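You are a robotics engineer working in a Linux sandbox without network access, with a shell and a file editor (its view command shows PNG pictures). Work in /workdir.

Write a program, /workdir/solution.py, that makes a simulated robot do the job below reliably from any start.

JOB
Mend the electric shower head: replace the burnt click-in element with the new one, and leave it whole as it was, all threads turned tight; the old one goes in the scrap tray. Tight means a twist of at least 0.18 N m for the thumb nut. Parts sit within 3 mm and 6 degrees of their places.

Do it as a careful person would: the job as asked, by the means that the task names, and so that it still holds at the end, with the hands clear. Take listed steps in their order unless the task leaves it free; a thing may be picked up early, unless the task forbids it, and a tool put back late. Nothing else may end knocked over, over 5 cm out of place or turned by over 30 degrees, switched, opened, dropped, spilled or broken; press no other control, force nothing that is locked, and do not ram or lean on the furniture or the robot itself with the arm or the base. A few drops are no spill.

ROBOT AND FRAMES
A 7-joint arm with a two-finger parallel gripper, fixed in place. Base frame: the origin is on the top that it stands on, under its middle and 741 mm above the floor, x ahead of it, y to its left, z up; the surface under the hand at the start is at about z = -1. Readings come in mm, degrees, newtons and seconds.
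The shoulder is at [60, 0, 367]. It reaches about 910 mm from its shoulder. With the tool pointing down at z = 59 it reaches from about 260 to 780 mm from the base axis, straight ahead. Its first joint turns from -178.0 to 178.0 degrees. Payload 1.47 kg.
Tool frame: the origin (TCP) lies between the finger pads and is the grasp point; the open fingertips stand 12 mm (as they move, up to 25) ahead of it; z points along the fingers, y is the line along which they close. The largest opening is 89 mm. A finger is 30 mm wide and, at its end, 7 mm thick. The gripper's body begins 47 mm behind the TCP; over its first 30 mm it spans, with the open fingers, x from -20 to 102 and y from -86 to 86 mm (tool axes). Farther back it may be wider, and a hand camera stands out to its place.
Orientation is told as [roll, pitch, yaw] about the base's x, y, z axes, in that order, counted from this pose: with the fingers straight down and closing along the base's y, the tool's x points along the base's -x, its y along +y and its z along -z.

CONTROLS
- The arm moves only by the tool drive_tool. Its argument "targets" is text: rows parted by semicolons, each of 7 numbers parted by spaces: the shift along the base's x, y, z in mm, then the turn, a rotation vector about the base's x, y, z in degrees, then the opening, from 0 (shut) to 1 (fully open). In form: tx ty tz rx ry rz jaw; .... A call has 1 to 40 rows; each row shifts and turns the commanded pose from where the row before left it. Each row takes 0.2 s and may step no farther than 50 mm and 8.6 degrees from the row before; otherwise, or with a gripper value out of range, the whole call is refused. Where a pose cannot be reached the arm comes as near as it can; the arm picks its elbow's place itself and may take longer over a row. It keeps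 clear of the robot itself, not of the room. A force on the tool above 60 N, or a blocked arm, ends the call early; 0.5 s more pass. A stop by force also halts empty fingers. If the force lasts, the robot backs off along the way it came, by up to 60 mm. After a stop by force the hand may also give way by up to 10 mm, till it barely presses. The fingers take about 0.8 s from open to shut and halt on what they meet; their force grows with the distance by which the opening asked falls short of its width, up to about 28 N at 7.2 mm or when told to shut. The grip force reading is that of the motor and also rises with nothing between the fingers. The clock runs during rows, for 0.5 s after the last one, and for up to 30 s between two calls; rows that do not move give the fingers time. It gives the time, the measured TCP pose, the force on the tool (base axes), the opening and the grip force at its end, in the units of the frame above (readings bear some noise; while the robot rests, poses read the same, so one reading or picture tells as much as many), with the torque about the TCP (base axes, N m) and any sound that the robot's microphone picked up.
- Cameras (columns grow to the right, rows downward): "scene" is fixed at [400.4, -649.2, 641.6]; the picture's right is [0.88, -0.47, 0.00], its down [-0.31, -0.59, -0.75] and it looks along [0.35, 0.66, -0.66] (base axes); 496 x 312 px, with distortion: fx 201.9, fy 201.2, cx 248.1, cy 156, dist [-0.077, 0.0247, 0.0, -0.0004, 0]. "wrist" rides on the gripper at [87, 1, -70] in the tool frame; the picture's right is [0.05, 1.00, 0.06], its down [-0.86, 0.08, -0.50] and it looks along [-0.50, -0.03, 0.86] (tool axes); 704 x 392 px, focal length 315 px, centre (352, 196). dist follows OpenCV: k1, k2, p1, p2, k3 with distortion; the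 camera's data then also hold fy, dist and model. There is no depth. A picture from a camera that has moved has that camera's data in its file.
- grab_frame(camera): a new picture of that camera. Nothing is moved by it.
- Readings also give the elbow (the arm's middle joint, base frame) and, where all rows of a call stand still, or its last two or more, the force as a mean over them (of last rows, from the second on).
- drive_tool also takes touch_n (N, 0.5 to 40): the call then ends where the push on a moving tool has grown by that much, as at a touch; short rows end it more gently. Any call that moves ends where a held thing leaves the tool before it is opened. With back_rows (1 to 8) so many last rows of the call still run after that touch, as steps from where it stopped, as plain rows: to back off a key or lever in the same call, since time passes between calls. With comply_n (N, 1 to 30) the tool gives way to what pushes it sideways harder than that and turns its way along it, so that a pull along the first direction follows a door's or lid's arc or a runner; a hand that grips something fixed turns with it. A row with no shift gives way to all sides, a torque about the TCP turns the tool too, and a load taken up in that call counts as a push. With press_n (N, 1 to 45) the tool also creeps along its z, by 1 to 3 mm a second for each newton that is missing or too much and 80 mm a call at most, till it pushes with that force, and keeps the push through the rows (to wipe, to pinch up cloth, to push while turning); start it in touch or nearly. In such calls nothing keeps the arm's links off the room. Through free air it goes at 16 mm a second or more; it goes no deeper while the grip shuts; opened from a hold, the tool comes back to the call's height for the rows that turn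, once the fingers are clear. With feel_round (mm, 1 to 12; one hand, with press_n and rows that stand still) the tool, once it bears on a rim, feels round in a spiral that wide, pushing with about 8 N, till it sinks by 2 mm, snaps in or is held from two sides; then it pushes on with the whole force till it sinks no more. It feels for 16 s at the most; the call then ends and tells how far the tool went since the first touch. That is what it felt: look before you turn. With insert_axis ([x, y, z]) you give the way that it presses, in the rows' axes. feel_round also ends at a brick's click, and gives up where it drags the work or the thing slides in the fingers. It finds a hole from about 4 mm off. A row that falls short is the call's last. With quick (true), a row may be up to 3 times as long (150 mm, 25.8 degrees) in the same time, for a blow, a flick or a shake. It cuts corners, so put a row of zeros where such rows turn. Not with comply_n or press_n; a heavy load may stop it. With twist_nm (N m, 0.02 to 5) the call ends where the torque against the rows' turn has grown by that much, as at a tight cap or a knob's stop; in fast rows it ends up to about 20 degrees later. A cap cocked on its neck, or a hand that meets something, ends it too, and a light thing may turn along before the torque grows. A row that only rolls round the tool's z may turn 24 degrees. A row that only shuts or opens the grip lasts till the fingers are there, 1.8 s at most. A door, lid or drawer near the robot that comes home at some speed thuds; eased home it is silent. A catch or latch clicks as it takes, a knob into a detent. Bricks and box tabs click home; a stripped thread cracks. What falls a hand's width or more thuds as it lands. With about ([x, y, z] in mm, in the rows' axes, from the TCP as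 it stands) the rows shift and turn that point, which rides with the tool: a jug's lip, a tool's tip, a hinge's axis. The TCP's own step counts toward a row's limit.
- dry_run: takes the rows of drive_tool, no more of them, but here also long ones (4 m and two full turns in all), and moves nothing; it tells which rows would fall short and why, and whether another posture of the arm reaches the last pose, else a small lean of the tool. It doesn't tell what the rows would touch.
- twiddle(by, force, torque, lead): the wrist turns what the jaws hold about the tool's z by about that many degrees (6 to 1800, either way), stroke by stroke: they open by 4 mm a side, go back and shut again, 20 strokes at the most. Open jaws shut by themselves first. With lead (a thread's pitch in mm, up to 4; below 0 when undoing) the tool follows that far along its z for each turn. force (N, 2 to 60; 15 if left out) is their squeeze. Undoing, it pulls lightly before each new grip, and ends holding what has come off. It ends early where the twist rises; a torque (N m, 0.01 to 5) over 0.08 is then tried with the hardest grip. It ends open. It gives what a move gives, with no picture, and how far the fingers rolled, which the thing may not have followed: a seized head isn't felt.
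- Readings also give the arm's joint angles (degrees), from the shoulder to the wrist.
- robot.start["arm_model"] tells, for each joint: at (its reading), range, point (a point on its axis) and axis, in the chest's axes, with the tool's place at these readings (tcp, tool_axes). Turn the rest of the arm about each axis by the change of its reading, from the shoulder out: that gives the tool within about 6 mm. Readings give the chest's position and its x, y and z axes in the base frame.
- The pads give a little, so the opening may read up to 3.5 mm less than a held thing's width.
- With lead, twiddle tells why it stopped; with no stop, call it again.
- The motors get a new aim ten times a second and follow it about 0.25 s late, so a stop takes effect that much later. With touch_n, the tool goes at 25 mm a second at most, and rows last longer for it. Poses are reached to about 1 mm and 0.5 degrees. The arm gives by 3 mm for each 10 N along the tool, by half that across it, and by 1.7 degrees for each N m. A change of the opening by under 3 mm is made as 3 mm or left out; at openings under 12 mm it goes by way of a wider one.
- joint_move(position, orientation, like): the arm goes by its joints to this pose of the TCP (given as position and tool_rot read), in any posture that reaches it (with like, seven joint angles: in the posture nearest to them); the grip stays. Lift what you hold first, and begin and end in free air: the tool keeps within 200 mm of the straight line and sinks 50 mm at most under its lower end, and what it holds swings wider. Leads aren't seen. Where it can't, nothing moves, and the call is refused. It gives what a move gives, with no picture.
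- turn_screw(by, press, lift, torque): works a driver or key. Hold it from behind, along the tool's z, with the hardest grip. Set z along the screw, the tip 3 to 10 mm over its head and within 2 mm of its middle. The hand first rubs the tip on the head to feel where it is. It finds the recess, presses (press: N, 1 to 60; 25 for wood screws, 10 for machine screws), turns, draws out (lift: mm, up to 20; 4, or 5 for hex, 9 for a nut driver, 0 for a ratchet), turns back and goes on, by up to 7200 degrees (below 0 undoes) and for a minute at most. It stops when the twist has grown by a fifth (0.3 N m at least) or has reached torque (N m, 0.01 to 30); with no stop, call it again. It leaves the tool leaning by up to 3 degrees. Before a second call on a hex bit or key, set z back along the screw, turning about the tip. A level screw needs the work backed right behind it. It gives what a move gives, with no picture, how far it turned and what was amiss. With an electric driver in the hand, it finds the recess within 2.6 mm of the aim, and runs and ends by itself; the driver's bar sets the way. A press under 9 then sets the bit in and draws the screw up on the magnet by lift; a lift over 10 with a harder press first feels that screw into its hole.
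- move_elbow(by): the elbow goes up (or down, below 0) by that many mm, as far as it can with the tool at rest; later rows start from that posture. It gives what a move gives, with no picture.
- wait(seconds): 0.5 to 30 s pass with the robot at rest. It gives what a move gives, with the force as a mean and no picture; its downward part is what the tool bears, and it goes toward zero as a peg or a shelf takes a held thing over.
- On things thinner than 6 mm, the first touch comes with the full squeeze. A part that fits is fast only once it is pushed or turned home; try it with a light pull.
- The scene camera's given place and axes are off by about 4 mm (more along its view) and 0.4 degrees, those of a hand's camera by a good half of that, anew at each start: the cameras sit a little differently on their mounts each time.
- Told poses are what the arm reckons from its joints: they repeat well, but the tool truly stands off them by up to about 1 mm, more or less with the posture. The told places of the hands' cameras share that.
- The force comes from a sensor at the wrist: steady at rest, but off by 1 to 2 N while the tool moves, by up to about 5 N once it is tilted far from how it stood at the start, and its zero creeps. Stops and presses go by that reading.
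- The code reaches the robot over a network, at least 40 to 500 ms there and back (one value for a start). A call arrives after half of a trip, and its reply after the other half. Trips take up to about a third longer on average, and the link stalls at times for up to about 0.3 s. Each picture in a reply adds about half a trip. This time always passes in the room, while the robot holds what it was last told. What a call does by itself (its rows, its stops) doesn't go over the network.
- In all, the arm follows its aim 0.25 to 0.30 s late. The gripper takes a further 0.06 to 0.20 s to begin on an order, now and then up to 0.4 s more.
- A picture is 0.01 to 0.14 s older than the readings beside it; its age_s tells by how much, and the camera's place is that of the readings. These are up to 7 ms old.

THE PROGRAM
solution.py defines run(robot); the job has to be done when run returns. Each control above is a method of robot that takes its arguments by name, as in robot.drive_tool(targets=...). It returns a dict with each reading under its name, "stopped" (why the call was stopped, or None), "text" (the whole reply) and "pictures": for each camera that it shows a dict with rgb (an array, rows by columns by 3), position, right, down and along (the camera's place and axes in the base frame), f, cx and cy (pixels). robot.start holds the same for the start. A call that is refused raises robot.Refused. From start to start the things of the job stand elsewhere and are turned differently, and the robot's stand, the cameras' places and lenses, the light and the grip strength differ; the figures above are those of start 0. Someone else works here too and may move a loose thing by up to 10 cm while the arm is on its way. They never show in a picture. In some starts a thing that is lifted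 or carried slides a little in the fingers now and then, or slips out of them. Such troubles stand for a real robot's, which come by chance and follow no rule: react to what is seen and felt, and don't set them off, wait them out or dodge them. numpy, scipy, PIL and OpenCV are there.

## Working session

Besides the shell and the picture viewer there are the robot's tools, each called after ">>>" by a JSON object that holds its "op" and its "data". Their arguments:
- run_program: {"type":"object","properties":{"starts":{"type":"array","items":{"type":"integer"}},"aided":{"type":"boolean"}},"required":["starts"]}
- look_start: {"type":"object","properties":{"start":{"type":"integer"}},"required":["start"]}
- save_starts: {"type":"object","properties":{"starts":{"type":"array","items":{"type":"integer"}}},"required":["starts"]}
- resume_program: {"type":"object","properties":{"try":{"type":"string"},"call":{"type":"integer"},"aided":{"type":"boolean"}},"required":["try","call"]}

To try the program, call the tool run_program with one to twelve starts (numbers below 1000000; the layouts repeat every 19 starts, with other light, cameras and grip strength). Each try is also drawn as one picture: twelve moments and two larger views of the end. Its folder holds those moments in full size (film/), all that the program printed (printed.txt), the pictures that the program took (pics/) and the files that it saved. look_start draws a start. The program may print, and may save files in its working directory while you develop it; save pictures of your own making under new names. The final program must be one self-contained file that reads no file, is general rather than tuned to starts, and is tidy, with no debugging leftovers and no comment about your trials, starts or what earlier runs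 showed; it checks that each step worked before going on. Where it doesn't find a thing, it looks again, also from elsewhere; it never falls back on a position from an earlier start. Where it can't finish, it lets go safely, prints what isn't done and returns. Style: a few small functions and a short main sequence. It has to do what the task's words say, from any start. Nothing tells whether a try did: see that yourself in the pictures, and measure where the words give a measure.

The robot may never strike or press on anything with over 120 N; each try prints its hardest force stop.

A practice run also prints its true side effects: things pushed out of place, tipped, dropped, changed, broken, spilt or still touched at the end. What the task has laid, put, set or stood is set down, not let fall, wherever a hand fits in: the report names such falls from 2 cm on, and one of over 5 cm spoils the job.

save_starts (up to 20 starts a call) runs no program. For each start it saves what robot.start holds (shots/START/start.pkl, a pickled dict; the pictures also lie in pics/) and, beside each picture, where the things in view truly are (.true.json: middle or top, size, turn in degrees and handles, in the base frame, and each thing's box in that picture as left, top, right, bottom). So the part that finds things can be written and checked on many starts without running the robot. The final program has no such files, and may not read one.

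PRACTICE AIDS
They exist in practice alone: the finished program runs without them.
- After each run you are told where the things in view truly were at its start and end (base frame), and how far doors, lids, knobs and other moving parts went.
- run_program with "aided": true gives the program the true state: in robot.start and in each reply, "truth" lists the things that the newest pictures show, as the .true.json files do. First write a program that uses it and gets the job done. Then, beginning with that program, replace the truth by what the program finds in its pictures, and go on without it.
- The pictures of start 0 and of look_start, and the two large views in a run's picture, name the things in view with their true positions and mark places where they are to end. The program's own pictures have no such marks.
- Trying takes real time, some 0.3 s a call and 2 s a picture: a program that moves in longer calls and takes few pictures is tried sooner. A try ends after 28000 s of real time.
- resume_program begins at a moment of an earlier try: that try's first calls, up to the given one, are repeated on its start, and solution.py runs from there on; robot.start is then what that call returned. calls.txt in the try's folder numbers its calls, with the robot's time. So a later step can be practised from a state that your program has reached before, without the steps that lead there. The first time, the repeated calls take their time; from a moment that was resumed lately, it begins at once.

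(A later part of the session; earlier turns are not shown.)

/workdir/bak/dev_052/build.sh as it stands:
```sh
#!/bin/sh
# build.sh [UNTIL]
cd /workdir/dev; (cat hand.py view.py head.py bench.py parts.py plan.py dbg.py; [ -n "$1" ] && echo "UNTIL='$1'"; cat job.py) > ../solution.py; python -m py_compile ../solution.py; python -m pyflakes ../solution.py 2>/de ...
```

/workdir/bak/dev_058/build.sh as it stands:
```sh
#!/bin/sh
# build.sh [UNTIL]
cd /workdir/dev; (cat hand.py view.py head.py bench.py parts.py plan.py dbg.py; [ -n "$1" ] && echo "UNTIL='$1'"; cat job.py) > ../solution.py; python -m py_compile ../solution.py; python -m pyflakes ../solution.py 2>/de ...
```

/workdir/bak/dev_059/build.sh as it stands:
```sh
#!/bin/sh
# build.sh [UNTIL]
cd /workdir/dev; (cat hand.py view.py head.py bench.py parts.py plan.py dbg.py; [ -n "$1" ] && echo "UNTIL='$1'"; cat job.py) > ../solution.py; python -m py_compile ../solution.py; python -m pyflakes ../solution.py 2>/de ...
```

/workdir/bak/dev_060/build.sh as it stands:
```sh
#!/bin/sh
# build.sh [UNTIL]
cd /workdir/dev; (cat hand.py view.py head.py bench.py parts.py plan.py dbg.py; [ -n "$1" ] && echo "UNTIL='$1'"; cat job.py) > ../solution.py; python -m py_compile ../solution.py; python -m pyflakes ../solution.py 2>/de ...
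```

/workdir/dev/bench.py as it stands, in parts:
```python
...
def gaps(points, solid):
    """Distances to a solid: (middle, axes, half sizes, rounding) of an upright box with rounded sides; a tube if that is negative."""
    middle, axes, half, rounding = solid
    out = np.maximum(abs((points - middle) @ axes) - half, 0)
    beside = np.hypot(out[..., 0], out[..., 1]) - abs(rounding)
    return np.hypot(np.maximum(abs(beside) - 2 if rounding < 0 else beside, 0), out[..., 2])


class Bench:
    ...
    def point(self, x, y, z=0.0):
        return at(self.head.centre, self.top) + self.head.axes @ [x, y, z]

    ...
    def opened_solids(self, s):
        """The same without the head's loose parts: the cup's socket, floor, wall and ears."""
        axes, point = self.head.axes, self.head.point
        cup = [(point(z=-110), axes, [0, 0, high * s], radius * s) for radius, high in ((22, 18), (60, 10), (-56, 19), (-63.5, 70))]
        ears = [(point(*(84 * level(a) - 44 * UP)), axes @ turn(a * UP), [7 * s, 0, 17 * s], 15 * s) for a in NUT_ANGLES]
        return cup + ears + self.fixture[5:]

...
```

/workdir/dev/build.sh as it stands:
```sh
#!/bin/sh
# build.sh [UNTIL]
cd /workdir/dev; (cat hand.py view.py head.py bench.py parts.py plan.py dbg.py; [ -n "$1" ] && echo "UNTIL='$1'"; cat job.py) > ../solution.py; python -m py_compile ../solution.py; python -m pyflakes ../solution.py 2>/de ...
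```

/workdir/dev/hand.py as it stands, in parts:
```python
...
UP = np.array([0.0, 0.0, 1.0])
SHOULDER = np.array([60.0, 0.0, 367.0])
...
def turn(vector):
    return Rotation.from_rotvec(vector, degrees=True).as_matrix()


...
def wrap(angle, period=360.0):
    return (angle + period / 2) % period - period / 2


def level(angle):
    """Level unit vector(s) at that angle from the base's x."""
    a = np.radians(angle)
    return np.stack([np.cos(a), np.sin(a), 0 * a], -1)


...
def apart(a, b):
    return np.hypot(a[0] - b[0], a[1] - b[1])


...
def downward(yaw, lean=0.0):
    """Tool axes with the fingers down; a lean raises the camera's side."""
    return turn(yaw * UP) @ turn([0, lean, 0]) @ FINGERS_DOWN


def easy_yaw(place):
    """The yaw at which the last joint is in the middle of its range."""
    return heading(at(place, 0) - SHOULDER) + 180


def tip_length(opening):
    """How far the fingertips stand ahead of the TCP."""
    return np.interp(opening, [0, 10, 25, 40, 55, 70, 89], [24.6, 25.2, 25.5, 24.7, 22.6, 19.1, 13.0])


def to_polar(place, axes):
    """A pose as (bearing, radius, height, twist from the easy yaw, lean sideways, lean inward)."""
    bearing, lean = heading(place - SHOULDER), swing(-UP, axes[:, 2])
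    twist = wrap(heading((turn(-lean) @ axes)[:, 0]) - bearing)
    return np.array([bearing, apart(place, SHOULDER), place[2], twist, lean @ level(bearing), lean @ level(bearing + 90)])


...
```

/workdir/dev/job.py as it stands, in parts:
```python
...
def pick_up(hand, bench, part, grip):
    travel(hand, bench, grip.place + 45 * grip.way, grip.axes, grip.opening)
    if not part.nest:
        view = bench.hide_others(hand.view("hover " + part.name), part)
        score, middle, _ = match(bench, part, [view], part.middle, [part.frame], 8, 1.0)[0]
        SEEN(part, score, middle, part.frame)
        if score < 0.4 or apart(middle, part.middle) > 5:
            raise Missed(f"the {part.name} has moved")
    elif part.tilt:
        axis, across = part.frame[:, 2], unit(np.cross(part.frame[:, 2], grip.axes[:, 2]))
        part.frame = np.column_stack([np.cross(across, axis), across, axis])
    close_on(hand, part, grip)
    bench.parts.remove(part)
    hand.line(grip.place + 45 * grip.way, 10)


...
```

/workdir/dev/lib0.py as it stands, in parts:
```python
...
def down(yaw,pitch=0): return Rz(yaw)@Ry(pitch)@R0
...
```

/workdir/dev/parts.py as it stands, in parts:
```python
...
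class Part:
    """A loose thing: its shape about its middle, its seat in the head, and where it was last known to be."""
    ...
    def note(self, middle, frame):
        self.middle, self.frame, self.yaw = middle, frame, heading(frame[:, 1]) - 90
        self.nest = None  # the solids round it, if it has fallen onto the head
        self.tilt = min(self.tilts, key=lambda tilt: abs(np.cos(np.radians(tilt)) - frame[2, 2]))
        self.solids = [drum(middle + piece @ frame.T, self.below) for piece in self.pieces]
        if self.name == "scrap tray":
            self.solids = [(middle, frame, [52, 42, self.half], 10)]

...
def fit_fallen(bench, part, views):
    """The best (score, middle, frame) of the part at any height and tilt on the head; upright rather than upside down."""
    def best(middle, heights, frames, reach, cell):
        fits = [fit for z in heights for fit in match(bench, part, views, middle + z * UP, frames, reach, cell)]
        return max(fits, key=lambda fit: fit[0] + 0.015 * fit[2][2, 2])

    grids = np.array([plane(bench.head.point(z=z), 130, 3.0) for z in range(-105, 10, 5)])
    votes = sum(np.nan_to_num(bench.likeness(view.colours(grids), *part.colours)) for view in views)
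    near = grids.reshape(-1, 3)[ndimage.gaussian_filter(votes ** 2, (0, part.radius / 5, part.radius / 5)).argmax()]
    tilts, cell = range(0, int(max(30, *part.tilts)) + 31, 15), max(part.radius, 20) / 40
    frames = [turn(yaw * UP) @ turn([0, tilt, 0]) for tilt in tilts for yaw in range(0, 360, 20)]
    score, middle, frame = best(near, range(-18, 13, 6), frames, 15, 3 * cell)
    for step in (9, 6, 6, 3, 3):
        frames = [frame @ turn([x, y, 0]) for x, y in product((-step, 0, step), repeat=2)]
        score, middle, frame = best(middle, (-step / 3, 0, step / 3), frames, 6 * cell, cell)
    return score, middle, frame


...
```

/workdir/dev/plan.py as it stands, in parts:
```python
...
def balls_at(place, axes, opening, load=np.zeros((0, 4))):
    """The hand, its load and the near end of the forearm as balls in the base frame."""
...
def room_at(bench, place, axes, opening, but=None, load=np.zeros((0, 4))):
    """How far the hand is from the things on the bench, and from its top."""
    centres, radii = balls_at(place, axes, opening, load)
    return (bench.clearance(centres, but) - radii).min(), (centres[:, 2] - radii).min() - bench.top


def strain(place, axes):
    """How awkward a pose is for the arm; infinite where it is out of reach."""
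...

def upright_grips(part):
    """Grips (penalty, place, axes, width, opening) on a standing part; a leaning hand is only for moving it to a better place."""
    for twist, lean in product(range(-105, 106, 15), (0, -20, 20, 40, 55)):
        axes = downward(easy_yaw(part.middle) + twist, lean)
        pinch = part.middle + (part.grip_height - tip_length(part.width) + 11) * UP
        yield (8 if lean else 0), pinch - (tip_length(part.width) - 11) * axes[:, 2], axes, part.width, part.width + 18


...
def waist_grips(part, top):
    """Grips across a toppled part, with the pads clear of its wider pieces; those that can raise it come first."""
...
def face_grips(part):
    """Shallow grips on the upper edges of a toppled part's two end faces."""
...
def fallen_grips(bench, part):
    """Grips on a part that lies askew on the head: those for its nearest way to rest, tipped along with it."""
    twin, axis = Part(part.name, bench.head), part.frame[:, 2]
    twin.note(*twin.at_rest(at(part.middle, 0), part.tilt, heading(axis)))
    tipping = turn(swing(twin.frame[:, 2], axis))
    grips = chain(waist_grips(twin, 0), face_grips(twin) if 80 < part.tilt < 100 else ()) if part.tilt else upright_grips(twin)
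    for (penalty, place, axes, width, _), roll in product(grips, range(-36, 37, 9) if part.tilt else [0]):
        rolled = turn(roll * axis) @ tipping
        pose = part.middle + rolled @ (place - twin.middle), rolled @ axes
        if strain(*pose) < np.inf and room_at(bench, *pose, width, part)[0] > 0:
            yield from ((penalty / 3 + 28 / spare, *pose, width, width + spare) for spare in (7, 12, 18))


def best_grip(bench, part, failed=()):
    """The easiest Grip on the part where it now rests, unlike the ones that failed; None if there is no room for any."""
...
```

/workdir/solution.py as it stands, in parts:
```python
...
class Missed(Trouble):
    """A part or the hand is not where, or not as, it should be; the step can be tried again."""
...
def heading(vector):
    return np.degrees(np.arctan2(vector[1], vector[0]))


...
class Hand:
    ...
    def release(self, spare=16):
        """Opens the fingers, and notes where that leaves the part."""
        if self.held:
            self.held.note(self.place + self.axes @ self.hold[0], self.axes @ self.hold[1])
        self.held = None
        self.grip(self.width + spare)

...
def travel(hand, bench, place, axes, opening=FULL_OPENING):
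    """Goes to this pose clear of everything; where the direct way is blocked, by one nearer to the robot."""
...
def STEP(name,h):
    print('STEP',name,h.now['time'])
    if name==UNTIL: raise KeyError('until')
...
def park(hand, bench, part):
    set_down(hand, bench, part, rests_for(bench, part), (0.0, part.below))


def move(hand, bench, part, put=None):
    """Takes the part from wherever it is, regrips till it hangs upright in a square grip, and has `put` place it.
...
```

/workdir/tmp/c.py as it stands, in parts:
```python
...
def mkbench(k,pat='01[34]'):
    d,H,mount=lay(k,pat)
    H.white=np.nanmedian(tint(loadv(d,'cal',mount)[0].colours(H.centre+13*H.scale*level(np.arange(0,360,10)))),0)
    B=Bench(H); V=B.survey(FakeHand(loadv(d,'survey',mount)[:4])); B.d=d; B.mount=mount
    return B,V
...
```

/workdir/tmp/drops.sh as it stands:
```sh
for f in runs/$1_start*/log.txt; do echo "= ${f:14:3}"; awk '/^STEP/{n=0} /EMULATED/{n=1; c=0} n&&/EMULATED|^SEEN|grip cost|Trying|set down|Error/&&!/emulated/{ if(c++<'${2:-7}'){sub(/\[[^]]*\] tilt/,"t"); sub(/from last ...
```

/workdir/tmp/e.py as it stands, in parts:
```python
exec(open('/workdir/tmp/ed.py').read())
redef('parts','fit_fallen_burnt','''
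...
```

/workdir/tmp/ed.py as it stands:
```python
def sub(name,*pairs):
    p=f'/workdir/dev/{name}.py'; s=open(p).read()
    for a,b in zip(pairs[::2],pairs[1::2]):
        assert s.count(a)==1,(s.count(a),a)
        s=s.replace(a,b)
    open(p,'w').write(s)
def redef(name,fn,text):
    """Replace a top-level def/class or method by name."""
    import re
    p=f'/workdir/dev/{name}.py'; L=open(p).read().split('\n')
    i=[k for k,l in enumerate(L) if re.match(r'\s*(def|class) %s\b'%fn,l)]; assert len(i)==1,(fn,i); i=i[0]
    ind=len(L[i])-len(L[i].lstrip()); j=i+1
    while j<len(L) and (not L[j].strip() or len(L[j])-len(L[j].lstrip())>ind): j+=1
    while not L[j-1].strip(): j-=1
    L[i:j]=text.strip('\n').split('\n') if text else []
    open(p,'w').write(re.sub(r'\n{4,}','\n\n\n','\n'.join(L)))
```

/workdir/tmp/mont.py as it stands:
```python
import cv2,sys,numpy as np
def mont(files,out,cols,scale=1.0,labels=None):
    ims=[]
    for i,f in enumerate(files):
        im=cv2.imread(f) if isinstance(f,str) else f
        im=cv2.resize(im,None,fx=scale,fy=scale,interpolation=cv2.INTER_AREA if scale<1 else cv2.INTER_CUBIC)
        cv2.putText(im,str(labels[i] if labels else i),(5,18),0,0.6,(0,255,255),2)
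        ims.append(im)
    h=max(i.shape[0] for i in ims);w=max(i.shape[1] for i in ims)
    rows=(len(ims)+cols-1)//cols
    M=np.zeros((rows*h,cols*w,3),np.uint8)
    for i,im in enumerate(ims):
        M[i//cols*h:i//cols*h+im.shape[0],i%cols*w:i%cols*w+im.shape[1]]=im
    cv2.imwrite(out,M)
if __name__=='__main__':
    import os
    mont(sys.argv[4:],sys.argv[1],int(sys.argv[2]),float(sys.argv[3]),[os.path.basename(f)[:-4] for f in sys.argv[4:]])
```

```bash
cd /workdir && python - <<'E'
exec(open('/workdir/tmp/ed.py').read())
redef('plan','upright_grips','''
def upright_grips(part, leans=(0, -20, 20, 40, 55), asides=(0,)):
    """Grips (penalty, place, axes, width, opening) on a standing part; a leaning hand is only for moving it to a better place."""
    tip = tip_length(part.width)
    pinch = part.middle + (part.grip_height - tip + 11) * UP
    for twist, lean, aside in product(range(-105, 106, 15), leans, asides):
        axes = downward(easy_yaw(part.middle) + twist, lean)
        yield 8 * bool(lean) + abs(aside) / 2, pinch + axes @ [aside, 0, 11 - tip], axes, part.width, part.width + 18
''')
sub('plan','''    grips = chain(waist_grips(twin, 0), face_grips(twin) if 80 < part.tilt < 100 else ()) if part.tilt else upright_grips(twin)
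    for (penalty, place, axes, width, _), roll in product(grips, range(-36, 37, 9) if part.tilt else [0]):
''','''    if part.tilt:
        grips = product(chain(waist_grips(twin, 0), face_grips(twin) if 80 < part.tilt < 100 else ()), range(-36, 37, 9))
    else:
        grips = product(upright_grips(twin, range(-42, 55, 6), range(-12, 13, 4)), (0, 7.5))
    for (penalty, place, axes, width, _), roll in grips:
''')
E
cat > tmp/t91.py <<'E'
exec(open('/workdir/tmp/c.py').read())
for k in (176,181):
  B,V=mkbench(k,'061'); H=B.head; P=Part('spacer',H); print(H.scale)
  nest=B.opened_solids(H.scale)+Part('burnt element',H).solids
  for a,t in ((-41,14),(-41,-14),(50,14),(130,-14),(200,0)):
    m=H.point(z=-90)+36*H.scale*level(a); P.note(m,turn(t*level(a+90))); P.nest=nest; t0=time.time()
    g=best_grip(B,P); print(a,t,round(time.time()-t0),g and (to_polar(g.place,g.axes)[3:].round(),((m-g.place)@g.axes).round(1),g.opening-g.width,room_at(B,g.place,g.axes,g.opening,P)[0].round(1),g.way))
E
python tmp/t91.py
```

```text
1.0058361955488075
grip cost spacer inf
-41 14 2 None
grip cost spacer inf
-41 -14 2 None
grip cost spacer inf
50 14 2 None
grip cost spacer inf
130 -14 2 None
grip cost spacer inf
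200 0 2 None
1.0745895841985167
grip cost spacer inf
-41 14 2 None
grip cost spacer 14.563124380833283
-41 -14 2 (array([-53., -21., -16.]), array([-1.7,  0. , 21.4]), np.float64(7.0), np.float64(1.4), array([-0.33,  0.29,  0.9 ]))
grip cost spacer inf
50 14 2 None
grip cost spacer 11.295925868413079
130 -14 2 (array([114.,  13.,   6.]), array([ 8. ,  0. , 21.6]), np.float64(7.0), np.float64(2.3), array([0., 0., 1.]))
grip cost spacer inf
200 0 2 None
```

```bash
cd /workdir && cat > tmp/t95.py <<'E'
exec(open('/workdir/tmp/c.py').read())
B,V=mkbench(176,'061'); H=B.head; P=Part('spacer',H)
nest=B.opened_solids(H.scale)+Part('burnt element',H).solids
m=H.point(z=-90)+36*level(-41); P.note(m,np.eye(3)); P.nest=nest
res=[]
for lean,aside,tip in product(range(0,41,5),range(-12,13,3),(2,0,-2)):
    axes=downward(180-41,lean); place=m+axes@[aside,0,tip-tip_length(38)]
    c,r=balls_at(place,axes,45); rad=apart(c.T,H.centre)+r; z=c[:,2]-H.centre[2]
    inside=(z-r<-40); i=np.argmax(np.where(inside,rad,0))
    res.append((rad[i],z[i],lean,aside,tip,(z-r).min(),*[ (gaps(c,s)-r).min() for s in nest[:4]],min((gaps(c,s)-r).min() for s in nest[-5:])))
for r in sorted(res)[:22]: print(np.round(r,1))
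E
python tmp/t95.py
```

```text
[ 55.2 -45.9  25.  -12.   -2.  -99.4   1.7   1.2   8.2   4.4   9. ]
[  55.4  -47.7   25.   -12.     0.  -101.2    2.     0.     6.6    2.6    9.2]
[ 55.6 -44.8  30.   -6.   -2.  -98.6   4.1   2.    8.4   2.1  10.7]
[ 56.1 -44.6  25.   -9.   -2.  -98.1   2.7   2.5   7.5   5.7   9.9]
[ 56.4 -46.4  25.   -9.    0.  -99.9   3.1   0.6   5.7   3.8  10.1]
[ 56.6 -44.3  20.  -12.   -2.  -97.1   1.9   3.5   7.9   5.3   9.4]
[ 56.6 -43.3  30.   -3.   -2.  -97.1   5.5   3.5   8.    3.6  10.8]
[  56.7  -48.2   25.    -9.     2.  -101.7    2.9    0.     3.9    2.    10.3]
[ 56.8 -46.2  20.  -12.    0.  -99.    1.9   1.6   6.4   5.    9.3]
[ 57.  -45.   30.   -3.    0.  -98.8   6.    1.8   6.2   1.9  10.8]
[  57.1  -48.1   20.   -12.     2.  -100.9    2.1    0.     5.3    4.8    9.5]
[ 57.1 -43.3  25.   -6.   -2.  -96.9   4.1   3.7   7.7   4.7  10.8]
[ 57.3 -77.9  35.    3.   -2.  -95.1   9.    5.5   8.5   2.   11. ]
[ 57.5 -45.1  25.   -6.    0.  -98.7   4.4   1.9   5.7   4.4  10.8]
[ 57.6 -41.8  30.    0.   -2.  -95.6   7.4   5.    8.4   4.3  11. ]
[ 57.7 -43.3  20.   -9.   -2.  -96.1   3.4   4.5   7.    4.2  10.5]
[  57.9  -47.    25.    -6.     2.  -100.5    4.6    0.1    3.8    3.3   10.9]
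[ 58.  -45.2  20.   -9.    0.  -98.    3.    2.6   5.2   3.9  10.3]
[ 58.  -43.5  30.    0.    0.  -97.3   7.7   3.3   6.5   3.4  11.1]
[ 58.3 -43.1  15.  -12.   -2.  -94.8   2.2   5.8   7.6   3.6   9.7]
[ 58.3 -47.1  20.   -9.    2.  -99.9   3.3   0.7   3.5   3.6  10.4]
[ 58.3 -42.1  25.   -3.   -2.  -95.6   6.    5.    7.5   3.6  11. ]
```

```bash
cd /workdir && python - <<'E'
exec(open('/workdir/tmp/ed.py').read())
redef('plan','upright_grips','''
def upright_grips(part, leans=(0, -20, 20, 40, 55), asides=(0,), backs=(0,)):
    """Grips (penalty, place, axes, width, opening) on a standing part; a leaning hand is only for moving it to a better place."""
    tip = tip_length(part.width)
    pinch = part.middle + (part.grip_height - tip + 11) * UP
    for twist, lean, aside, back in product(range(-105, 106, 15), leans, asides, backs):
        axes = downward(easy_yaw(part.middle) + twist, lean)
        yield 8 * bool(lean) + abs(aside) / 2 + back, pinch + axes @ [aside, 0, 11 - tip - back], axes, part.width, part.width + 18
''')
sub('plan','''range(-42, 55, 6), range(-12, 13, 4))''','''range(-42, 55, 6), range(-12, 13, 4), (0, 3.5))''')
E
python tmp/t91.py | grep -v '^grip' | sed 's/array//g; s/np.float64//g'
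```

```text
1.0058361955488075
-41 14 5 (([-39., -14., -17.]), ([ 7.2,  0. , 23.9]), (7.0), (1.4), ([-0.27,  0.26,  0.93]))
-41 -14 5 (([-38., -16., -21.]), ([ 2.3, -0. , 25.3]), (7.0), (2.6), ([-0.33,  0.29,  0.9 ]))
50 14 5 None
130 -14 5 None
200 0 5 None
1.0745895841985167
-41 14 4 (([-54., -13.,  -9.]), ([ 8., -0., 24.]), (7.0), (2.3), ([0., 0., 1.]))
-41 -14 5 (([-54., -11.,  -8.]), ([ 8. , -0. , 25.1]), (7.0), (2.5), ([0., 0., 1.]))
50 14 4 (([ 38.,  14., -17.]), ([ 7.3,  0. , 23.5]), (7.0), (1.7), ([0., 0., 1.]))
130 -14 5 (([114.,  13.,   6.]), ([ 8. ,  0. , 21.6]), (7.0), (2.3), ([0., 0., 1.]))
200 0 5 None
```

```bash
cd /workdir && cat > dev/e10.py <<'E'

RNG=np.random.default_rng(int(_time.time()*1000)%100000)
def scrap(hand,bench,tray):
    part=[p for p in bench.parts if p.name=="spacer"][0]
    for _ in range(3):
        n=[0]
        def put(hand,bench,part):
            n[0]+=1
            if n[0]>1: return park(hand,bench,part)
            axes=downward(easy_yaw(part.seat)); home=part.seat-axes@hand.hold[0]
            off=level(RNG.uniform(0,360))*RNG.uniform(8,35)+30*UP
            travel(hand,bench,home+off,axes); hand.release(8); print('EMULATED SLIP',part.name,'r %.0f a %.0f'%(apart(off,(0,0)),heading(off))); hand.robot.wait(seconds=1.5)
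            raise Missed('emulated slip')
        STEP('drop',hand); move(hand,bench,part,put)
    raise KeyError('until')
E
sh dev/build.sh; cat dev/e10.py >> solution.py
```

```text
1625 ../solution.py
```

>>> {"op": "run_program", "data": {"starts": [187,189,190,191], "aided": true}}

```text
start 187: the program ran to its end; ended at 663 s after 299 calls; force stops 0; side effects: none; picture: runs/062_start187/film.png
truly, at the start (base frame, mm): spray plate middle [537.0, -18.0, 119.0], turned -11.0 degrees; new element middle [689.0, 58.0, 11.0], turned -136.0 degrees; thumb nut middle [522.0, -94.0, 114.0], turned 165.0 degrees; thumb nut middle [633.0, 35.0, 113.0], turned -11.0 degrees; thumb nut middle [466.0, 66.0, 113.0], turned -11.0 degrees; scrap tray top [342.0, 86.0, 1.0], turned -93.0 degrees; scrap tray middle [342.0, 86.0, 11.0], turned -93.0 degrees; leaflet middle [644.0, 231.0, 126.0], turned -13.0 degrees
truly, at the end (base frame, mm): coil spacer middle [506.0, -20.0, 42.0], turned 37.0 degrees; heating chamber middle [299.0, 231.0, 35.0], turned 45.0 degrees; strainer disc middle [308.0, -260.0, 4.0], turned -60.0 degrees; flow restrictor middle [319.0, -150.0, 6.0], turned -60.0 degrees; spray plate middle [586.0, -262.0, 19.0], turned -30.0 degrees; new element middle [416.0, -168.0, 24.0], turned -45.0 degrees; thumb nut middle [418.0, -269.0, 8.0], turned -2.0 degrees; thumb nut middle [685.0, -97.0, 8.0], turned -135.0 degrees; thumb nut middle [366.0, -57.0, 8.0], turned -178.0 degrees; burnt click-in element middle [540.0, 2.0, 60.0], turned -11.0 degrees; scrap tray top [342.0, 86.0, 1.0], turned -93.0 degrees; leaflet middle [644.0, 231.0, 126.0], turned -13.0 degrees; scrap tray middle [342.0, 86.0, 11.0],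 turned -93.0 degrees

start 189: the program ran to its end; ended at 926 s after 375 calls; force stops 0; side effects: none; picture: runs/062_start189/film.png
truly, at the start (base frame, mm): spray plate middle [476.0, 121.0, 114.0], turned 10.0 degrees; new element middle [574.0, 244.0, 10.0], turned -178.0 degrees; thumb nut middle [488.0, 48.0, 111.0], turned 94.0 degrees; thumb nut middle [544.0, 200.0, 109.0], turned -179.0 degrees; thumb nut middle [385.0, 173.0, 109.0], turned -101.0 degrees; scrap tray top [267.0, 200.0, 1.0], turned 30.0 degrees; leaflet middle [416.0, 474.0, 138.0], turned 11.0 degrees; scrap tray middle [267.0, 200.0, 11.0], turned 30.0 degrees
truly, at the end (base frame, mm): coil spacer middle [498.0, 114.0, 41.0], turned -37.0 degrees; heating chamber middle [689.0, -6.0, 33.0], turned 0.0 degrees; strainer disc middle [285.0, -195.0, 3.0], turned -45.0 degrees; flow restrictor middle [574.0, 321.0, 6.0], turned 15.0 degrees; spray plate middle [432.0, -116.0, 17.0], turned -30.0 degrees; new element middle [609.0, -70.0, 23.0], turned -90.0 degrees; thumb nut middle [612.0, 32.0, 7.0], turned 72.0 degrees; thumb nut middle [649.0, 119.0, 7.0], turned -78.0 degrees; thumb nut middle [338.0, 36.0, 7.0], turned -37.0 degrees; burnt click-in element middle [472.0, 141.0, 58.0], turned 10.0 degrees; scrap tray top [267.0, 200.0, 1.0], turned 30.0 degrees; scrap tray middle [267.0, 200.0, 11.0], turned 30.0 degrees; leaflet middle [416.0, 474.0, 138.0], turned 11.0 degrees

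start 190: the program ran to its end; ended at 687 s after 351 calls; force stops 0; side effects: none; picture: runs/062_start190/film.png
truly, at the start (base frame, mm): spray plate middle [458.0, 193.0, 113.0], turned 14.0 degrees; new element middle [575.0, -9.0, 12.0], turned -66.0 degrees; thumb nut middle [475.0, 124.0, 108.0], turned 142.0 degrees; thumb nut middle [518.0, 274.0, 108.0], turned 14.0 degrees; thumb nut middle [367.0, 237.0, 108.0], turned -135.0 degrees; scrap tray top [270.0, 131.0, 3.0], turned 17.0 degrees; scrap tray middle [270.0, 131.0, 14.0], turned 17.0 degrees; leaflet middle [485.0, 507.0, 129.0], turned 20.0 degrees
truly, at the end (base frame, mm): coil spacer middle [438.0, 246.0, 42.0], turned 48.0 degrees; heating chamber middle [339.0, -115.0, 34.0], turned -32.0 degrees; strainer disc middle [339.0, -115.0, 64.0], turned -32.0 degrees; flow restrictor middle [638.0, -32.0, 8.0], turned -15.0 degrees; spray plate middle [464.0, -39.0, 19.0], turned -15.0 degrees; new element middle [622.0, 68.0, 25.0], turned -152.0 degrees; thumb nut middle [629.0, 173.0, 10.0], turned 40.0 degrees; thumb nut middle [581.0, 119.0, 10.0], turned 92.0 degrees; thumb nut middle [250.0, 286.0, 10.0], turned 156.0 degrees; burnt click-in element middle [453.0, 212.0, 59.0], turned 14.0 degrees; scrap tray top [270.0, 131.0, 3.0], turned 17.0 degrees; scrap tray middle [270.0, 131.0, 14.0], turned 17.0 degrees; leaflet middle [485.0, 507.0, 129.0], turned 20.0 degrees

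start 191: the program ran to its end; ended at 753 s after 311 calls; force stops 0; side effects: none; picture: runs/062_start191/film.png
truly, at the start (base frame, mm): spray plate middle [457.0, 274.0, 109.0], turned 14.0 degrees; new element middle [567.0, 226.0, 5.0], turned 19.0 degrees; thumb nut middle [476.0, 202.0, 106.0], turned 97.0 degrees; thumb nut middle [520.0, 359.0, 107.0], turned 83.0 degrees; thumb nut middle [362.0, 319.0, 104.0], turned 14.0 degrees; scrap tray top [290.0, 219.0, -5.0], turned 95.0 degrees; scrap tray middle [290.0, 219.0, 5.0], turned 95.0 degrees; leaflet middle [297.0, 505.0, 119.0], turned 15.0 degrees
truly, at the end (base frame, mm): coil spacer middle [494.0, 269.0, 44.0], turned 107.0 degrees; heating chamber middle [348.0, -63.0, 28.0], turned -31.0 degrees; strainer disc middle [704.0, 121.0, -2.0], turned -15.0 degrees; flow restrictor middle [331.0, 46.0, 1.0], turned -4.0 degrees; spray plate middle [459.0, 29.0, 13.0], turned -15.0 degrees; new element middle [605.0, 146.0, 18.0], turned -152.0 degrees; thumb nut middle [630.0, 39.0, 2.0], turned -34.0 degrees; thumb nut middle [611.0, 241.0, 2.0], turned 68.0 degrees; thumb nut middle [256.0, 336.0, 2.0], turned 2.0 degrees; burnt click-in element middle [452.0, 293.0, 53.0], turned 14.0 degrees; scrap tray top [290.0, 219.0, -5.0], turned 95.0 degrees; scrap tray middle [290.0, 219.0, 5.0], turned 95.0 degrees; leaflet middle [297.0, 505.0, 119.0], turned 15.0 degrees
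```

```bash
cd /workdir && for d in runs/062_*; do echo == $d; grep -h '^knocks' $d/log.txt; awk '/STEP drop/{f=1} f' $d/log.txt | grep -v '^  m\|^fits\|^rough\|^drop\|^set\|^SHOT\|^STEP\|tilt 0 way\|^  \|Trace' | sed 's/\[[^]]*\] tilt/tilt/; s/from last [0-9.]* //' | cut -c1-110 | head -16; done; grep -A14 '^knocks' runs/062_start190/log.txt | cut -c1-150
```

```text
== runs/062_start187
knocks 4 0.1
grip cost spacer 0.88
EMULATED SLIP spacer r 8 a -158
Trying again: emulated slip
SEEN 36 spacer 0.99 tilt 18 way -140 err [-0.06 -0.9   1.45] yaw 37.0 tilt 167
grip cost spacer inf
Stopped: the spacer could not be brought to its place. Not done: scrap the burnt element, fit the new element,
== runs/062_start189
knocks 4 0.22
grip cost spacer 0.49
EMULATED SLIP spacer r 29 a -82
Trying again: emulated slip
SEEN 52 spacer 0.98 tilt 27 way -53 err [ 1.18 -0.9   2.92] yaw -37.0 tilt 14
grip cost spacer 18.88
Stopped: there is no way to put the spacer down. Not done: scrap the burnt element, fit the new element, close
== runs/062_start190
knocks 80 10.99
grip cost spacer 0.63
EMULATED SLIP spacer r 27 a 114
Trying again: emulated slip
SEEN 32 spacer 0.99 tilt 21 way 120 err [ 0.13  0.19 -1.38] yaw 48.0 tilt 166
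grip cost spacer inf
Stopped: the spacer could not be brought to its place. Not done: scrap the burnt element, fit the new element,
== runs/062_start191
knocks 4 1.42
grip cost spacer 0.63
EMULATED SLIP spacer r 22 a -4
Trying again: emulated slip
SEEN 36 spacer 0.98 tilt 60 way 140 err [-0.1   2.2   0.36] yaw 107.0 tilt 55
grip cost spacer inf
Stopped: the spacer could not be brought to its place. Not done: scrap the burnt element, fit the new element,
knocks 80 10.99
  m t 588.8 n 2  p 453.4 211.8 135.9 d 0.2 0.1 0.4 tw -0 ln 0 F 0.3 0.4 0.2 Tz -0.01 w 35.7 j 26 15 2 134 -1 31 1  
  m t 591.5 n 10 touch=8,compl=1.5 p 454.3 212.4 120.6 d 1.1 0.7 0.0 tw -0 ln 0 F -0.1 0.4 1.0 Tz 0.01 w 35.7 j 26 18 2 134 -1 29 1 TOUCH 10 
  m t 596.4 n 21 touch=30 p 454.2 212.1 205.2 d 1.0 0.4 1.0 tw -0 ln 0 F 0.1 0.5 0.1 Tz 0.0 w 35.7 j 26 6 3 132 0 42 0  
drop cost strainer 3.44
  m t 604.2 n 33  p 340.1 -115.3 104.4 d 1.9 0.1 0.6 tw 7 ln 0 F 0.1 0.4 0.0 Tz 0.0 w 35.7 j -1 1 -21 163 1 16 -7  
  m t 606.7 n 40 touch=1.5 p 339.6 -114.7 87.2 d -0.5 0.6 0.0 tw 7 ln 0 F 0.3 0.3 0.8 Tz -0.01 w 35.7 j -1 6 -19 163 9 12 -13 TOUCH 10 
set down strainer 58.58
  m t 607.9 n 1  p 339.6 -114.7 87.2 d -0.5 0.6 0.0 tw 7 ln 0 F 0.2 0.3 0.6 Tz 0.0 w 51.7 j -1 6 -19 163 9 12 -13  
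  m t 609.1 n 3  p 339.3 -115.2 132.2 d -0.8 0.1 0.0 tw 6 ln 0 F 0.0 0.3 0.4 Tz -0.01 w 51.7 j -2 -7 -22 163 -7 23 -1  
SHOT 26 parked strainer true-thought [-0.49 -0.29  0.35] yaw -32.0 tilt 0
STEP out spacer 609.1
  m t 610.1 n 1  p 339.0 -115.1 169.9 d -1.1 0.2 -0.2 tw 6 ln 0 F -0.4 0.4 0.4 Tz 0.01 w 51.7 j -3 -16 -21 162 -11 33 1  
  m t 612.3 n 0 JUMP=1.6/0 p 453.1 210.1 170.5 d 0.0 0.0 0.0 tw 0 ln 0 F 0.0 0.3 0.6 Tz 0.0 w 51.7 j 28 10 0 133 0 37 0  
  m t 614.1 n 2  p 453.6 213.2 129.6 d 0.5 1.5 -0.5 tw -0 ln 0 F 0.1 0.3 0.4 Tz 0.0 w 57.5 j 28 16 0 134 0 30 0  
```

```bash
cd /workdir && grep -A14 "grip cost spacer 18" runs/062_start189/log.txt | cut -c1-140; cat > tmp/t96.py <<'E'
exec(open('/workdir/tmp/c.py').read())
import re
for k in (187,189,190,191):
  B,V=mkbench(k,'062'); H=B.head; P=Part('spacer',H)
  l=[l for l in open(B.d+'/log.txt') if l.startswith('SEEN') and 'spacer' in l][-1]
  m=np.array(re.search(r'\[(.*?)\]',l).group(1).split(),float); t,w=map(float,re.search(r'tilt (\S+) way (\S+)',l).groups())
  nest=B.opened_solids(H.scale)+Part('burnt element',H).solids
  P.note(m,turn(t*level(w+90))); P.nest=nest; a=heading(m-H.centre)
  print(k,'s',round(H.scale,2),'r',apart(m,H.centre).round(1),'z',(m-H.centre)[2].round(1),'twist',wrap(a-heading(m-SHOULDER)).round(),'tilt',t,'way',wrap(w-a).round())
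  res=[]
  for roll,lean in product(np.arange(0,360,4),range(-100,101,5)):
    axes=P.frame@downward(roll,lean)
    if axes[2,2]>-0.7 or strain(m,axes)==np.inf or abs(axes[:,1]@level(a))>0.35: continue
    for aside,tip in product(range(-12,13,4),(0,-2,-4)):
      place=m+axes@[aside,0,tip-tip_length(38)]
      res.append((room_at(B,place,axes,P.width+7,P)[0],*to_polar(place,axes)[3:],lean,aside,tip))
  for r in sorted(res)[::-1][:3]+[r for r in sorted(res)[::-1] if r[-1]==0][:1]: print('   ',np.round(r,1))
E
python tmp/t96.py
```

```text
grip cost spacer 18.88
  m t 902.1 n 0 JUMP=0.9/4 p 488.2 121.3 166.3 d -0.6 0.0 -0.4 tw -63 ln 21 F -0.5 0.5 0.1 Tz -0.01 w 88.7 j 30 8 -11 141 -42 25 104  
  m t 904.0 n 2  p 488.7 120.8 107.4 d -0.2 -0.5 0.6 tw -63 ln 21 F -0.6 0.5 0.1 Tz -0.01 w 47.2 j 35 19 -17 140 -49 16 113  
  m t 906.9 n 10 touch=4 p 489.3 121.6 62.0 d 0.4 0.3 0.2 tw -63 ln 21 F 0.3 1.3 0.8 Tz -0.03 w 47.2 j 38 28 -21 136 -55 10 122  
  m t 908.5 n 1  p 489.2 120.8 62.3 d 0.3 -0.5 0.5 tw -63 ln 21 F -0.6 -0.5 1.3 Tz 0.0 w 39.2 j 38 28 -22 136 -56 10 122  
  m t 910.4 n 5  p 488.7 121.1 107.0 d -0.2 -0.2 0.2 tw -63 ln 21 F -0.5 0.6 -0.2 Tz -0.01 w 39.2 j 36 19 -18 140 -49 16 114  
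drop cost spacer inf
Stopped: there is no way to put the spacer down. Not done: scrap the burnt element, fit the new element, close the head, tighten the thumb n
  m t 912.4 n 1  p 488.7 120.9 108.8 d -0.2 -0.4 -0.6 tw -63 ln 21 F -0.6 0.3 0.1 Tz 0.01 w 39.2 j 35 18 -18 140 -49 17 113  
  m t 913.5 n 1  p 489.0 121.0 111.6 d 0.1 -0.2 -0.4 tw -63 ln 21 F -0.6 0.2 -0.2 Tz 0.0 w 39.2 j 35 18 -17 140 -49 17 113  
  m t 914.7 n 1  p 489.0 121.2 114.9 d 0.1 -0.0 0.4 tw -63 ln 21 F -0.5 0.4 -0.3 Tz -0.02 w 39.2 j 35 17 -17 140 -48 18 112  
  m t 916.3 n 3 touch=20 p 488.7 120.9 123.6 d -0.2 -0.3 -0.4 tw -63 ln 21 F -0.6 0.4 -0.6 Tz 0.0 w 39.2 j 35 16 -16 140 -47 19 110  
drop cost spacer inf
  m t 922.2 n 40 touch=2 p 488.8 120.9 62.4 d -0.1 -0.3 0.0 tw -63 ln 21 F -0.6 0.8 0.6 Tz -0.02 w 38.9 j 39 28 -22 137 -55 10 122 TOUCH 21 
  m t 923.7 n 1  p 489.3 121.6 63.0 d 0.4 0.4 0.6 tw -63 ln 21 F 1.9 1.7 1.4 Tz -0.03 w 54.4 j 38 28 -22 136 -55 10 121  
187 s 1.1 r 40.8 z -96.6 twist -144.0 tilt 18.0 way 6.0
    [   1.5 -139.   -17.7   20.4   45.    -8.    -4. ]
    [   1.4 -139.   -11.2   12.8   35.   -12.    -4. ]
    [   1.  -138.5  -14.6   16.5   40.    -4.    -4. ]
    [   0.1 -139.   -14.4   16.6   40.   -12.     0. ]
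189 s 1.05 r 38.9 z -91.2 twist -60.0 tilt 27.0 way -7.0
    [  4.3 -64.9 -24.4 -14.   55.    0.   -4. ]
    [  4.  -65.3 -20.  -11.8  50.   -8.   -2. ]
    [  4.  -65.  -19.9 -11.9  50.   -4.   -4. ]
    [  3.6 -65.2 -20.  -11.8  50.   -8.    0. ]
190 s 1.01 r 37.6 z -91.7 twist 80.0 tilt 21.0 way 7.0
    [ 2.9 85.4 23.8 -3.4 45.  -4.  -4. ]
    [ 2.6 85.6 18.9 -2.9 40.  -8.  -4. ]
    [ 2.4 85.3 23.8 -3.4 45.  -4.  -2. ]
    [ 1.6 85.4 18.9 -3.  40.  -8.   0. ]
191 s 1.06 r 47.0 z -86.0 twist -61.0 tilt 60.0 way 169.0
    [  2.9 -79.5 -18.  -10.5 -40.  -12.   -4. ]
    [  2.8 -76.5 -13.7  -6.9 -45.  -12.   -4. ]
    [  2.5 -78.9 -13.1  -9.7 -45.  -12.   -4. ]
    [  1.4 -78.8 -13.   -9.7 -45.  -12.    0. ]
```

```bash
cd /workdir && python - <<'E'
exec(open('/workdir/tmp/ed.py').read())
sub('parts','''frames, 6 * cell, cell)
    return score, middle, frame
''','''frames, 6 * cell, cell)
    return score, middle, frame if frame[2, 2] < 0.88 else np.eye(3)
''','''on the head; upright rather than upside down."""''','''on the head; a small tilt counts as none."""')
sub('plan','''product(range(-105, 106, 15), leans, asides, backs)''','''product(range(-135, 136, 15), leans, asides, backs)''',
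'''range(-42, 55, 6), range(-12, 13, 4), (0, 3.5)), (0, 7.5))''','''range(-25, 55, 5), range(-12, 13, 3), (0, 3, 5.5)), (0, -5, 5))''')
s=open('tmp/t96.py').read(); s=s[:s.index('  res=[]')].replace("P.note(m,turn(t*level(w+90)))","P.note(m,turn(t*(t>28)*level(w+90)))")+"""  t0=time.time(); g=best_grip(B,P); print(round(time.time()-t0),g and (to_polar(g.place,g.axes)[3:].round(),((m-g.place)@g.axes).round(1),g.opening-g.width,room_at(B,g.place,g.axes,g.opening,P)[0].round(1),g.way))
"""
open('tmp/t97.py','w').write(s)
E
python tmp/t97.py | sed 's/array//g; s/np.float64//g'
```

```text
  File "<stdin>", line 8
    '''range(-42, 55, 6), range(-12, 13, 4), (0, 3.5)), (0, 7.5))''','''range(-25, 55, 5), range(-12, 13, 3), (0, 3, 5.5)), (0, -5, 5))''')
                                                                ^
SyntaxError: unmatched ')'
python3.13: can't open file '/workdir/tmp/t97.py': [Errno 2] No such file or directory
```

```bash
cd /workdir && cat > tmp/x.py <<'E'
exec(open('/workdir/tmp/ed.py').read())
sub('parts','frames, 6 * cell, cell)\n    return score, middle, frame\n','frames, 6 * cell, cell)\n    return score, middle, frame if frame[2, 2] < 0.88 else np.eye(3)\n',
 'on the head; upright rather than upside down.','on the head; a small tilt counts as none.')
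sub('plan','product(range(-105, 106, 15), leans, asides, backs)','product(range(-135, 136, 15), leans, asides, backs)',
 'range(-42, 55, 6), range(-12, 13, 4), (0, 3.5)), (0, 7.5))','range(-25, 55, 5), range(-12, 13, 3), (0, 3, 5.5)), (0, -5, 5))')
s=open('tmp/t96.py').read(); s=s[:s.index('  res=[]')].replace("P.note(m,turn(t*level(w+90)))","P.note(m,turn(t*(t>28)*level(w+90)))")
s+="  t0=time.time(); g=best_grip(B,P); print(round(time.time()-t0),g and (to_polar(g.place,g.axes)[3:].round(),((m-g.place)@g.axes).round(1),g.opening-g.width,room_at(B,g.place,g.axes,g.opening,P)[0].round(1),g.way))\n"
open('tmp/t97.py','w').write(s)
E
python tmp/x.py; python tmp/t97.py | sed 's/array//g; s/np.float64//g'
```

```text
187 s 1.1 r 40.8 z -96.6 twist -144.0 tilt 18.0 way 6.0
grip cost spacer inf
16 None
189 s 1.05 r 38.9 z -91.2 twist -60.0 tilt 27.0 way -7.0
grip cost spacer 13.529052928483264
16 (([-62., -18.,  -9.]), ([ 9.2,  0. , 26.8]), (12.0), (2.5), ([0., 0., 1.]))
190 s 1.01 r 37.6 z -91.7 twist 80.0 tilt 21.0 way 7.0
grip cost spacer 15.006738139941467
15 (([82., 20., -3.]), ([ 9.2,  0. , 27. ]), (7.0), (3.2), ([0., 0., 1.]))
191 s 1.06 r 47.0 z -86.0 twist -61.0 tilt 60.0 way 169.0
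grip cost spacer inf
16 None
```

```bash
cd /workdir
cat dev/head.py; python dev/final.py; awk 'length>130 {print FILENAME": "FNR": "length}' dev/{hand,view,head,bench,parts,plan,job}.py; awk 'length>120' solution.py | wc -l
```

```text
# ---------------------------------------------------------------- the shower head

# Sizes are nominal and get multiplied by the measured scale; heights count from the top of the plate's knob.
NUT_ANGLES, NUT_RADIUS = (-90, 30, 150), 89.7
SPRAY_HOLES = np.vstack([radius * level(np.arange(count) * 360 / count) + z * UP for count, radius, z in
                         ((30, 43.63, -19.16), (24, 33.96, -16.89), (18, 24.27, -14.61), (6, 8.7, 0.0))])


def spot_head(view):
    """Rough (centre, yaw, scale) from the rings of spray holes and the dark nuts round them, or None."""
    grid = plane(view.points(view.centre, 115.0), 500, 1.0)
    spots = view.points(hole_spots(view, grid[500, 500]), 115.0) - grid[0, 0]
    dots = np.histogram2d(spots[:, 0], spots[:, 1], [np.arange(1002) - 0.5] * 2)[0].astype(np.float32)
    radius = np.linalg.norm(plane(np.zeros(3), 70, 1.0), axis=-1)
    best = (0, None, None)
    for scale in np.arange(0.9, 1.24, 0.025):
        rings = np.cos(np.pi * (radius / scale - 24.27) / 4.84) * (abs(radius / scale - 33.96) < 14.5)
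        votes = cv2.filter2D(dots, -1, rings)
        best = max(best, (votes.max(), grid.reshape(-1, 3)[votes.argmax()], scale), key=lambda b: b[0])
    votes, centre, scale = best
    LOG("spot_head", votes)
    if votes < 33:
        return None
    yaws = np.arange(120.0)
    nuts = centre + scale * NUT_RADIUS * level(yaws[:, None] + NUT_ANGLES)
    grey = view.colours(nuts[:, :, None, None] + plane(np.zeros(3), 9, 3.0)).max(-1).reshape(120, -1)
    grey = np.where(np.isnan(grey), np.nanmedian(grey), grey)
    return centre + 17 * UP, yaws[grey.mean(1).argmin()], scale


def spray_holes(centre, yaw, scale):
    return centre + scale * SPRAY_HOLES @ turn(yaw * UP).T


def hole_spots(view, centre):
    return view.dots(3 * view.f / np.linalg.norm(view.eye - centre))


def vote_shift(view, spots, holes, reach):
    """(votes, level shift) that lays the most holes on dark spots."""
    shifts = (view.points(spots[None], holes[:, None, 2:]) - holes[:, None]).reshape(-1, 3)
    edges = np.arange(-reach, reach + 0.1, 0.5)
    votes = blur(np.histogram2d(shifts[:, 0], shifts[:, 1], [edges, edges])[0], 1.2) * 9
    i, j = np.unravel_index(votes.argmax(), votes.shape)
    return votes[i, j], np.array([edges[i] + 0.25, edges[j] + 0.25, 0.0])


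def pair_holes(view, spots, holes, within):
    gaps, nearest = cKDTree(spots).query(view.pixels(holes))
    return gaps < within, spots[nearest[gaps < within]]


def fit_head(views, centre, yaw, scale):
    """Fits the plate's pose and scale and the camera's mounting error to the spray holes in all views."""
    spots = [hole_spots(view, centre) for view in views]
    pairs = []
    for view, seen in zip(views, spots):
        guesses = [spray_holes(centre, yaw + a, scale * k) for a in np.arange(-4, 4.1) for k in np.arange(0.9, 1.1, 0.015)]
        (_, shift), holes = max(((vote_shift(view, seen, holes, 30), holes) for holes in guesses), key=lambda g: g[0][0])
        pairs.append(pair_holes(view, seen, holes + shift, 2.5))

    def misses(q):
        out = [q[5:8] / 10, q[8:] / 1.0]
        for view, (used, pixels) in zip(views, pairs):
            view.remount(q[5:])
            out.append((view.pixels(spray_holes(q[:3], q[3], q[4])[used]) - pixels).ravel())
        return np.concatenate(out)

    q = np.r_[centre, yaw, scale, np.zeros(6)]
    for _ in range(3):
        q = optimize.least_squares(misses, q, loss="soft_l1", f_scale=0.4, x_scale="jac").x
        spread = misses(q).std()
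        pairs = [pair_holes(view, seen, spray_holes(q[:3], q[3], q[4]), 1.5) for view, seen in zip(views, spots)]
    LOG("fit_head", q, [int(used.sum()) for used, _ in pairs], spread)
    if spread > 0.6 or sum(used.sum() > 35 for used, _ in pairs) < len(views) - 1:
        return None
    return q[:3], q[3], q[4], q[5:]


def pipe_yaw(view, white, centre, yaw, scale):
    """Of the plate's three like yaws, the one whose y axis runs along the white water pipe."""
    def unlike_plate(trial):
        pipe = centre + scale * (np.outer([72, 76, 80, 112, 116, 120], level(trial + 90)) - 76 * UP)
        return np.nanmean(np.linalg.norm(tint(view.colours(pipe)) - white, axis=-1))
    return wrap(min((yaw, yaw + 120, yaw + 240), key=unlike_plate))


class Head:
    """The shower head's frame: the origin is the top of the plate's knob, y runs along the pipe."""

    def __init__(self, centre, yaw, scale, white=None):
        self.centre, self.yaw, self.scale, self.white = centre, yaw, scale, white
        self.axes = turn(yaw * UP)

    def point(self, x=0.0, y=0.0, z=0.0):
        return self.centre + self.scale * self.axes @ [x, y, z]


def measure_head(hand, centre, yaw, scale):
    """Views the plate from all round, which also calibrates the camera. None if it is not the plate."""
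    views = []
    for distance, pitch, twist, aside in ((300, 26, 0, 0), (170, 0, 0, 95), (170, 0, 0, -95), (165, -15, 0, 0),
                                          (140, 0, 100, 0), (140, 0, -100, 0)):
        place, axes = hand.viewpoint(centre, distance, pitch, twist)
        hand.go(at(place + aside * axes[:, 1], max(place[2], centre[2] + 55)), axes)
        views.append(hand.view("cal"))
    fit = fit_head(views, centre, yaw, scale)
    if fit is None:
        return None
    centre, yaw, scale, hand.mount = fit
    white = np.nanmedian(tint(views[0].colours(centre + 13 * scale * level(np.arange(0, 360, 10)))), 0)
    return Head(centre, pipe_yaw(views[0], white, centre, yaw, scale), scale, white)


def find_head(hand):
    """Looks round from high up, with the hand kept near the robot, till the head is seen."""
    first = heading(hand.place - SHOULDER)
    for pitch, side in product((28, 42, 18), (-1, -2, 0, -3, 1, -4, 2)):
        around = SHOULDER + 410 * level(first + np.copysign(24, first) * side)
        pose = at(around, 410), hand.viewpoint(around, 0, pitch)[1]
        if abs(hand.joints[6]) > 60 and hand.place[2] > 280:
            hand.jump(*pose)
        else:
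            hand.go(at(hand.aim, max(hand.aim[2], 340)))
            hand.go(*pose)
        rough = spot_head(hand.view("search"))
        if rough is not None:
            hand.go(*hand.overhead(rough[0], 340))
            rough = spot_head(hand.view("confirm"))
        head = None if rough is None else measure_head(hand, *rough)
        if head:
            return head
    raise Trouble("the shower head was not found")
1558 solution.py
12
dev/hand.py: 234: 148
dev/hand.py: 267: 141
dev/bench.py: 17: 134
dev/bench.py: 41: 132
dev/bench.py: 42: 131
dev/bench.py: 49: 132
dev/parts.py: 11: 139
dev/parts.py: 204: 133
dev/parts.py: 236: 136
dev/plan.py: 74: 131
dev/plan.py: 187: 131
dev/plan.py: 202: 133
dev/plan.py: 216: 136
53
python3.13: No module named pyflakes
```

```bash
cd /workdir && awk 'length>120 && !/MOVED|LOG\(/ {print FILENAME":"FNR":"length}' dev/{hand,view,head,bench,parts,plan,job}.py | sed 's#dev/##; s/.py//' | tr '\n' ' '; awk 'length>120 && !/MOVED|LOG\(/ {sub(/^ */,""); print substr($0,1,46)}' dev/{hand,view,head,bench,parts,plan,job}.py
```

```text
hand:98:122 hand:234:148 view:34:124 head:60:123 head:61:121 bench:17:134 bench:41:132 bench:42:131 bench:49:132 bench:50:121 bench:94:129 parts:11:139 parts:19:123 parts:30:121 parts:72:122 parts:94:125 parts:104:130 parts:112:130 parts:131:122 parts:137:130 parts:149:130 parts:197:122 parts:204:133 parts:205:126 parts:223:125 parts:236:136 parts:241:122 plan:6:123 plan:13:122 plan:15:125 plan:24:124 plan:45:122 plan:65:122 plan:69:130 plan:74:131 plan:99:126 plan:112:124 plan:120:123 plan:139:121 plan:150:121 plan:167:127 plan:174:130 plan:187:131 plan:197:125 plan:202:133 plan:203:130 plan:216:136 plan:274:121 job:46:121 job:141:123 job:199:124 job:249:127 job:344:128 job:367:122 return np.array([bearing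, apart(place, SHOULDE
points = np.vstack([self.held.points] + [rod(m
cv2.fillConvexPoly(self.clear, cv2.convexHull(
guesses = [spray_holes(centre, yaw + a, scale 
(_, shift), holes = max(((vote_shift(view, see
"""Distances to a solid: (middle, axes, half s
ears = [(self.head.point(*(70 * level(a) - 36 
return ears + [(self.point(0, 0), axes, [0, 0,
cup = [(point(z=-110), axes, [0, 0, high * s],
ears = [(point(*(84 * level(a) - 44 * UP)), ax
"pale": ramp(woody, 0.8, 0.5) * ramp(abs(red),
return np.array([[x, side * y, z] for x, y in 
# Colour; convex pieces; tilts at which it can
STACK = ("thumb nut", "spray plate", "restrict
return self.yaw + np.array({"spray plate": ran
shape = blur(cv2.resize(image, None, fx=1 / 3,
maps = [(blur(np.nan_to_num(like), part.grain 
total = total + cv2.matchTemplate(like ** 2, w
"""A picture of that place, from as near as th
return further / 70 + strain(place, axes) + ab
"""(score, middle, frame, view, None) of the p
"""The same for the burnt element, on the cup'
shapes = [edges(silhouette(element, (0.5, 1, 0
score = sum(cv2.matchTemplate(a, b, cv2.TM_CCO
fit = {"spray plate": fit_fallen_plate, "burnt
for count, station in enumerate([last] + sorte
score, middle, _ = sight(bench, part, [bench.h
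spans = [np.linspace(a + radius, b - radius, i
fingers = [box_balls(*box, *size) for box, siz
return np.vstack(fingers + [box_balls(*box, 16
forearm = [joint + a * hinge + b * unit(SHOULD
return twist ** 2 + lean ** 2 + 4 * (twist * l
return Grip(middle + part.grip_height * UP, do
"""Grips (penalty, place, axes, width, opening
yield 8 * bool(lean) + abs(aside) / 2 + back, 
options.append((bool(tilt) + tilt / 30 + 2.5 *
width, ends = np.ptp(across), [points[across >
yield 5 + part.tilt / 30 + abs(slant) / 12 + 8
grips = product(chain(waist_grips(twin, 0), fa
"""The easiest Grip on the part where it now r
"""Level pushes (penalty, start, end) through 
penalty = length / 60 + sum(min(effort(bench, 
for (penalty, start, end), (cost, offset, axes
"""Bare places (penalty, place) for the part: 
penalty = (apart(spots.T, part.seat - 50 * ben
+ 3 * ramp(spare, 45, 10) + 2 * ramp(bench.cle
raising = (effort(bench, part, spot + turned @
return lowest_clear(floor, lambda z: min(room_
"""Lowers the part onto the easiest of the res
"""Grips the part where it sits in the head, h
"""Rocks the strainer just over its seat at he
"""Brings the held part to bear at `place`, gi
fits = [sight(bench, part, [bench.hide_others(
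todo = ["open the head", "scrap the burnt elem
```

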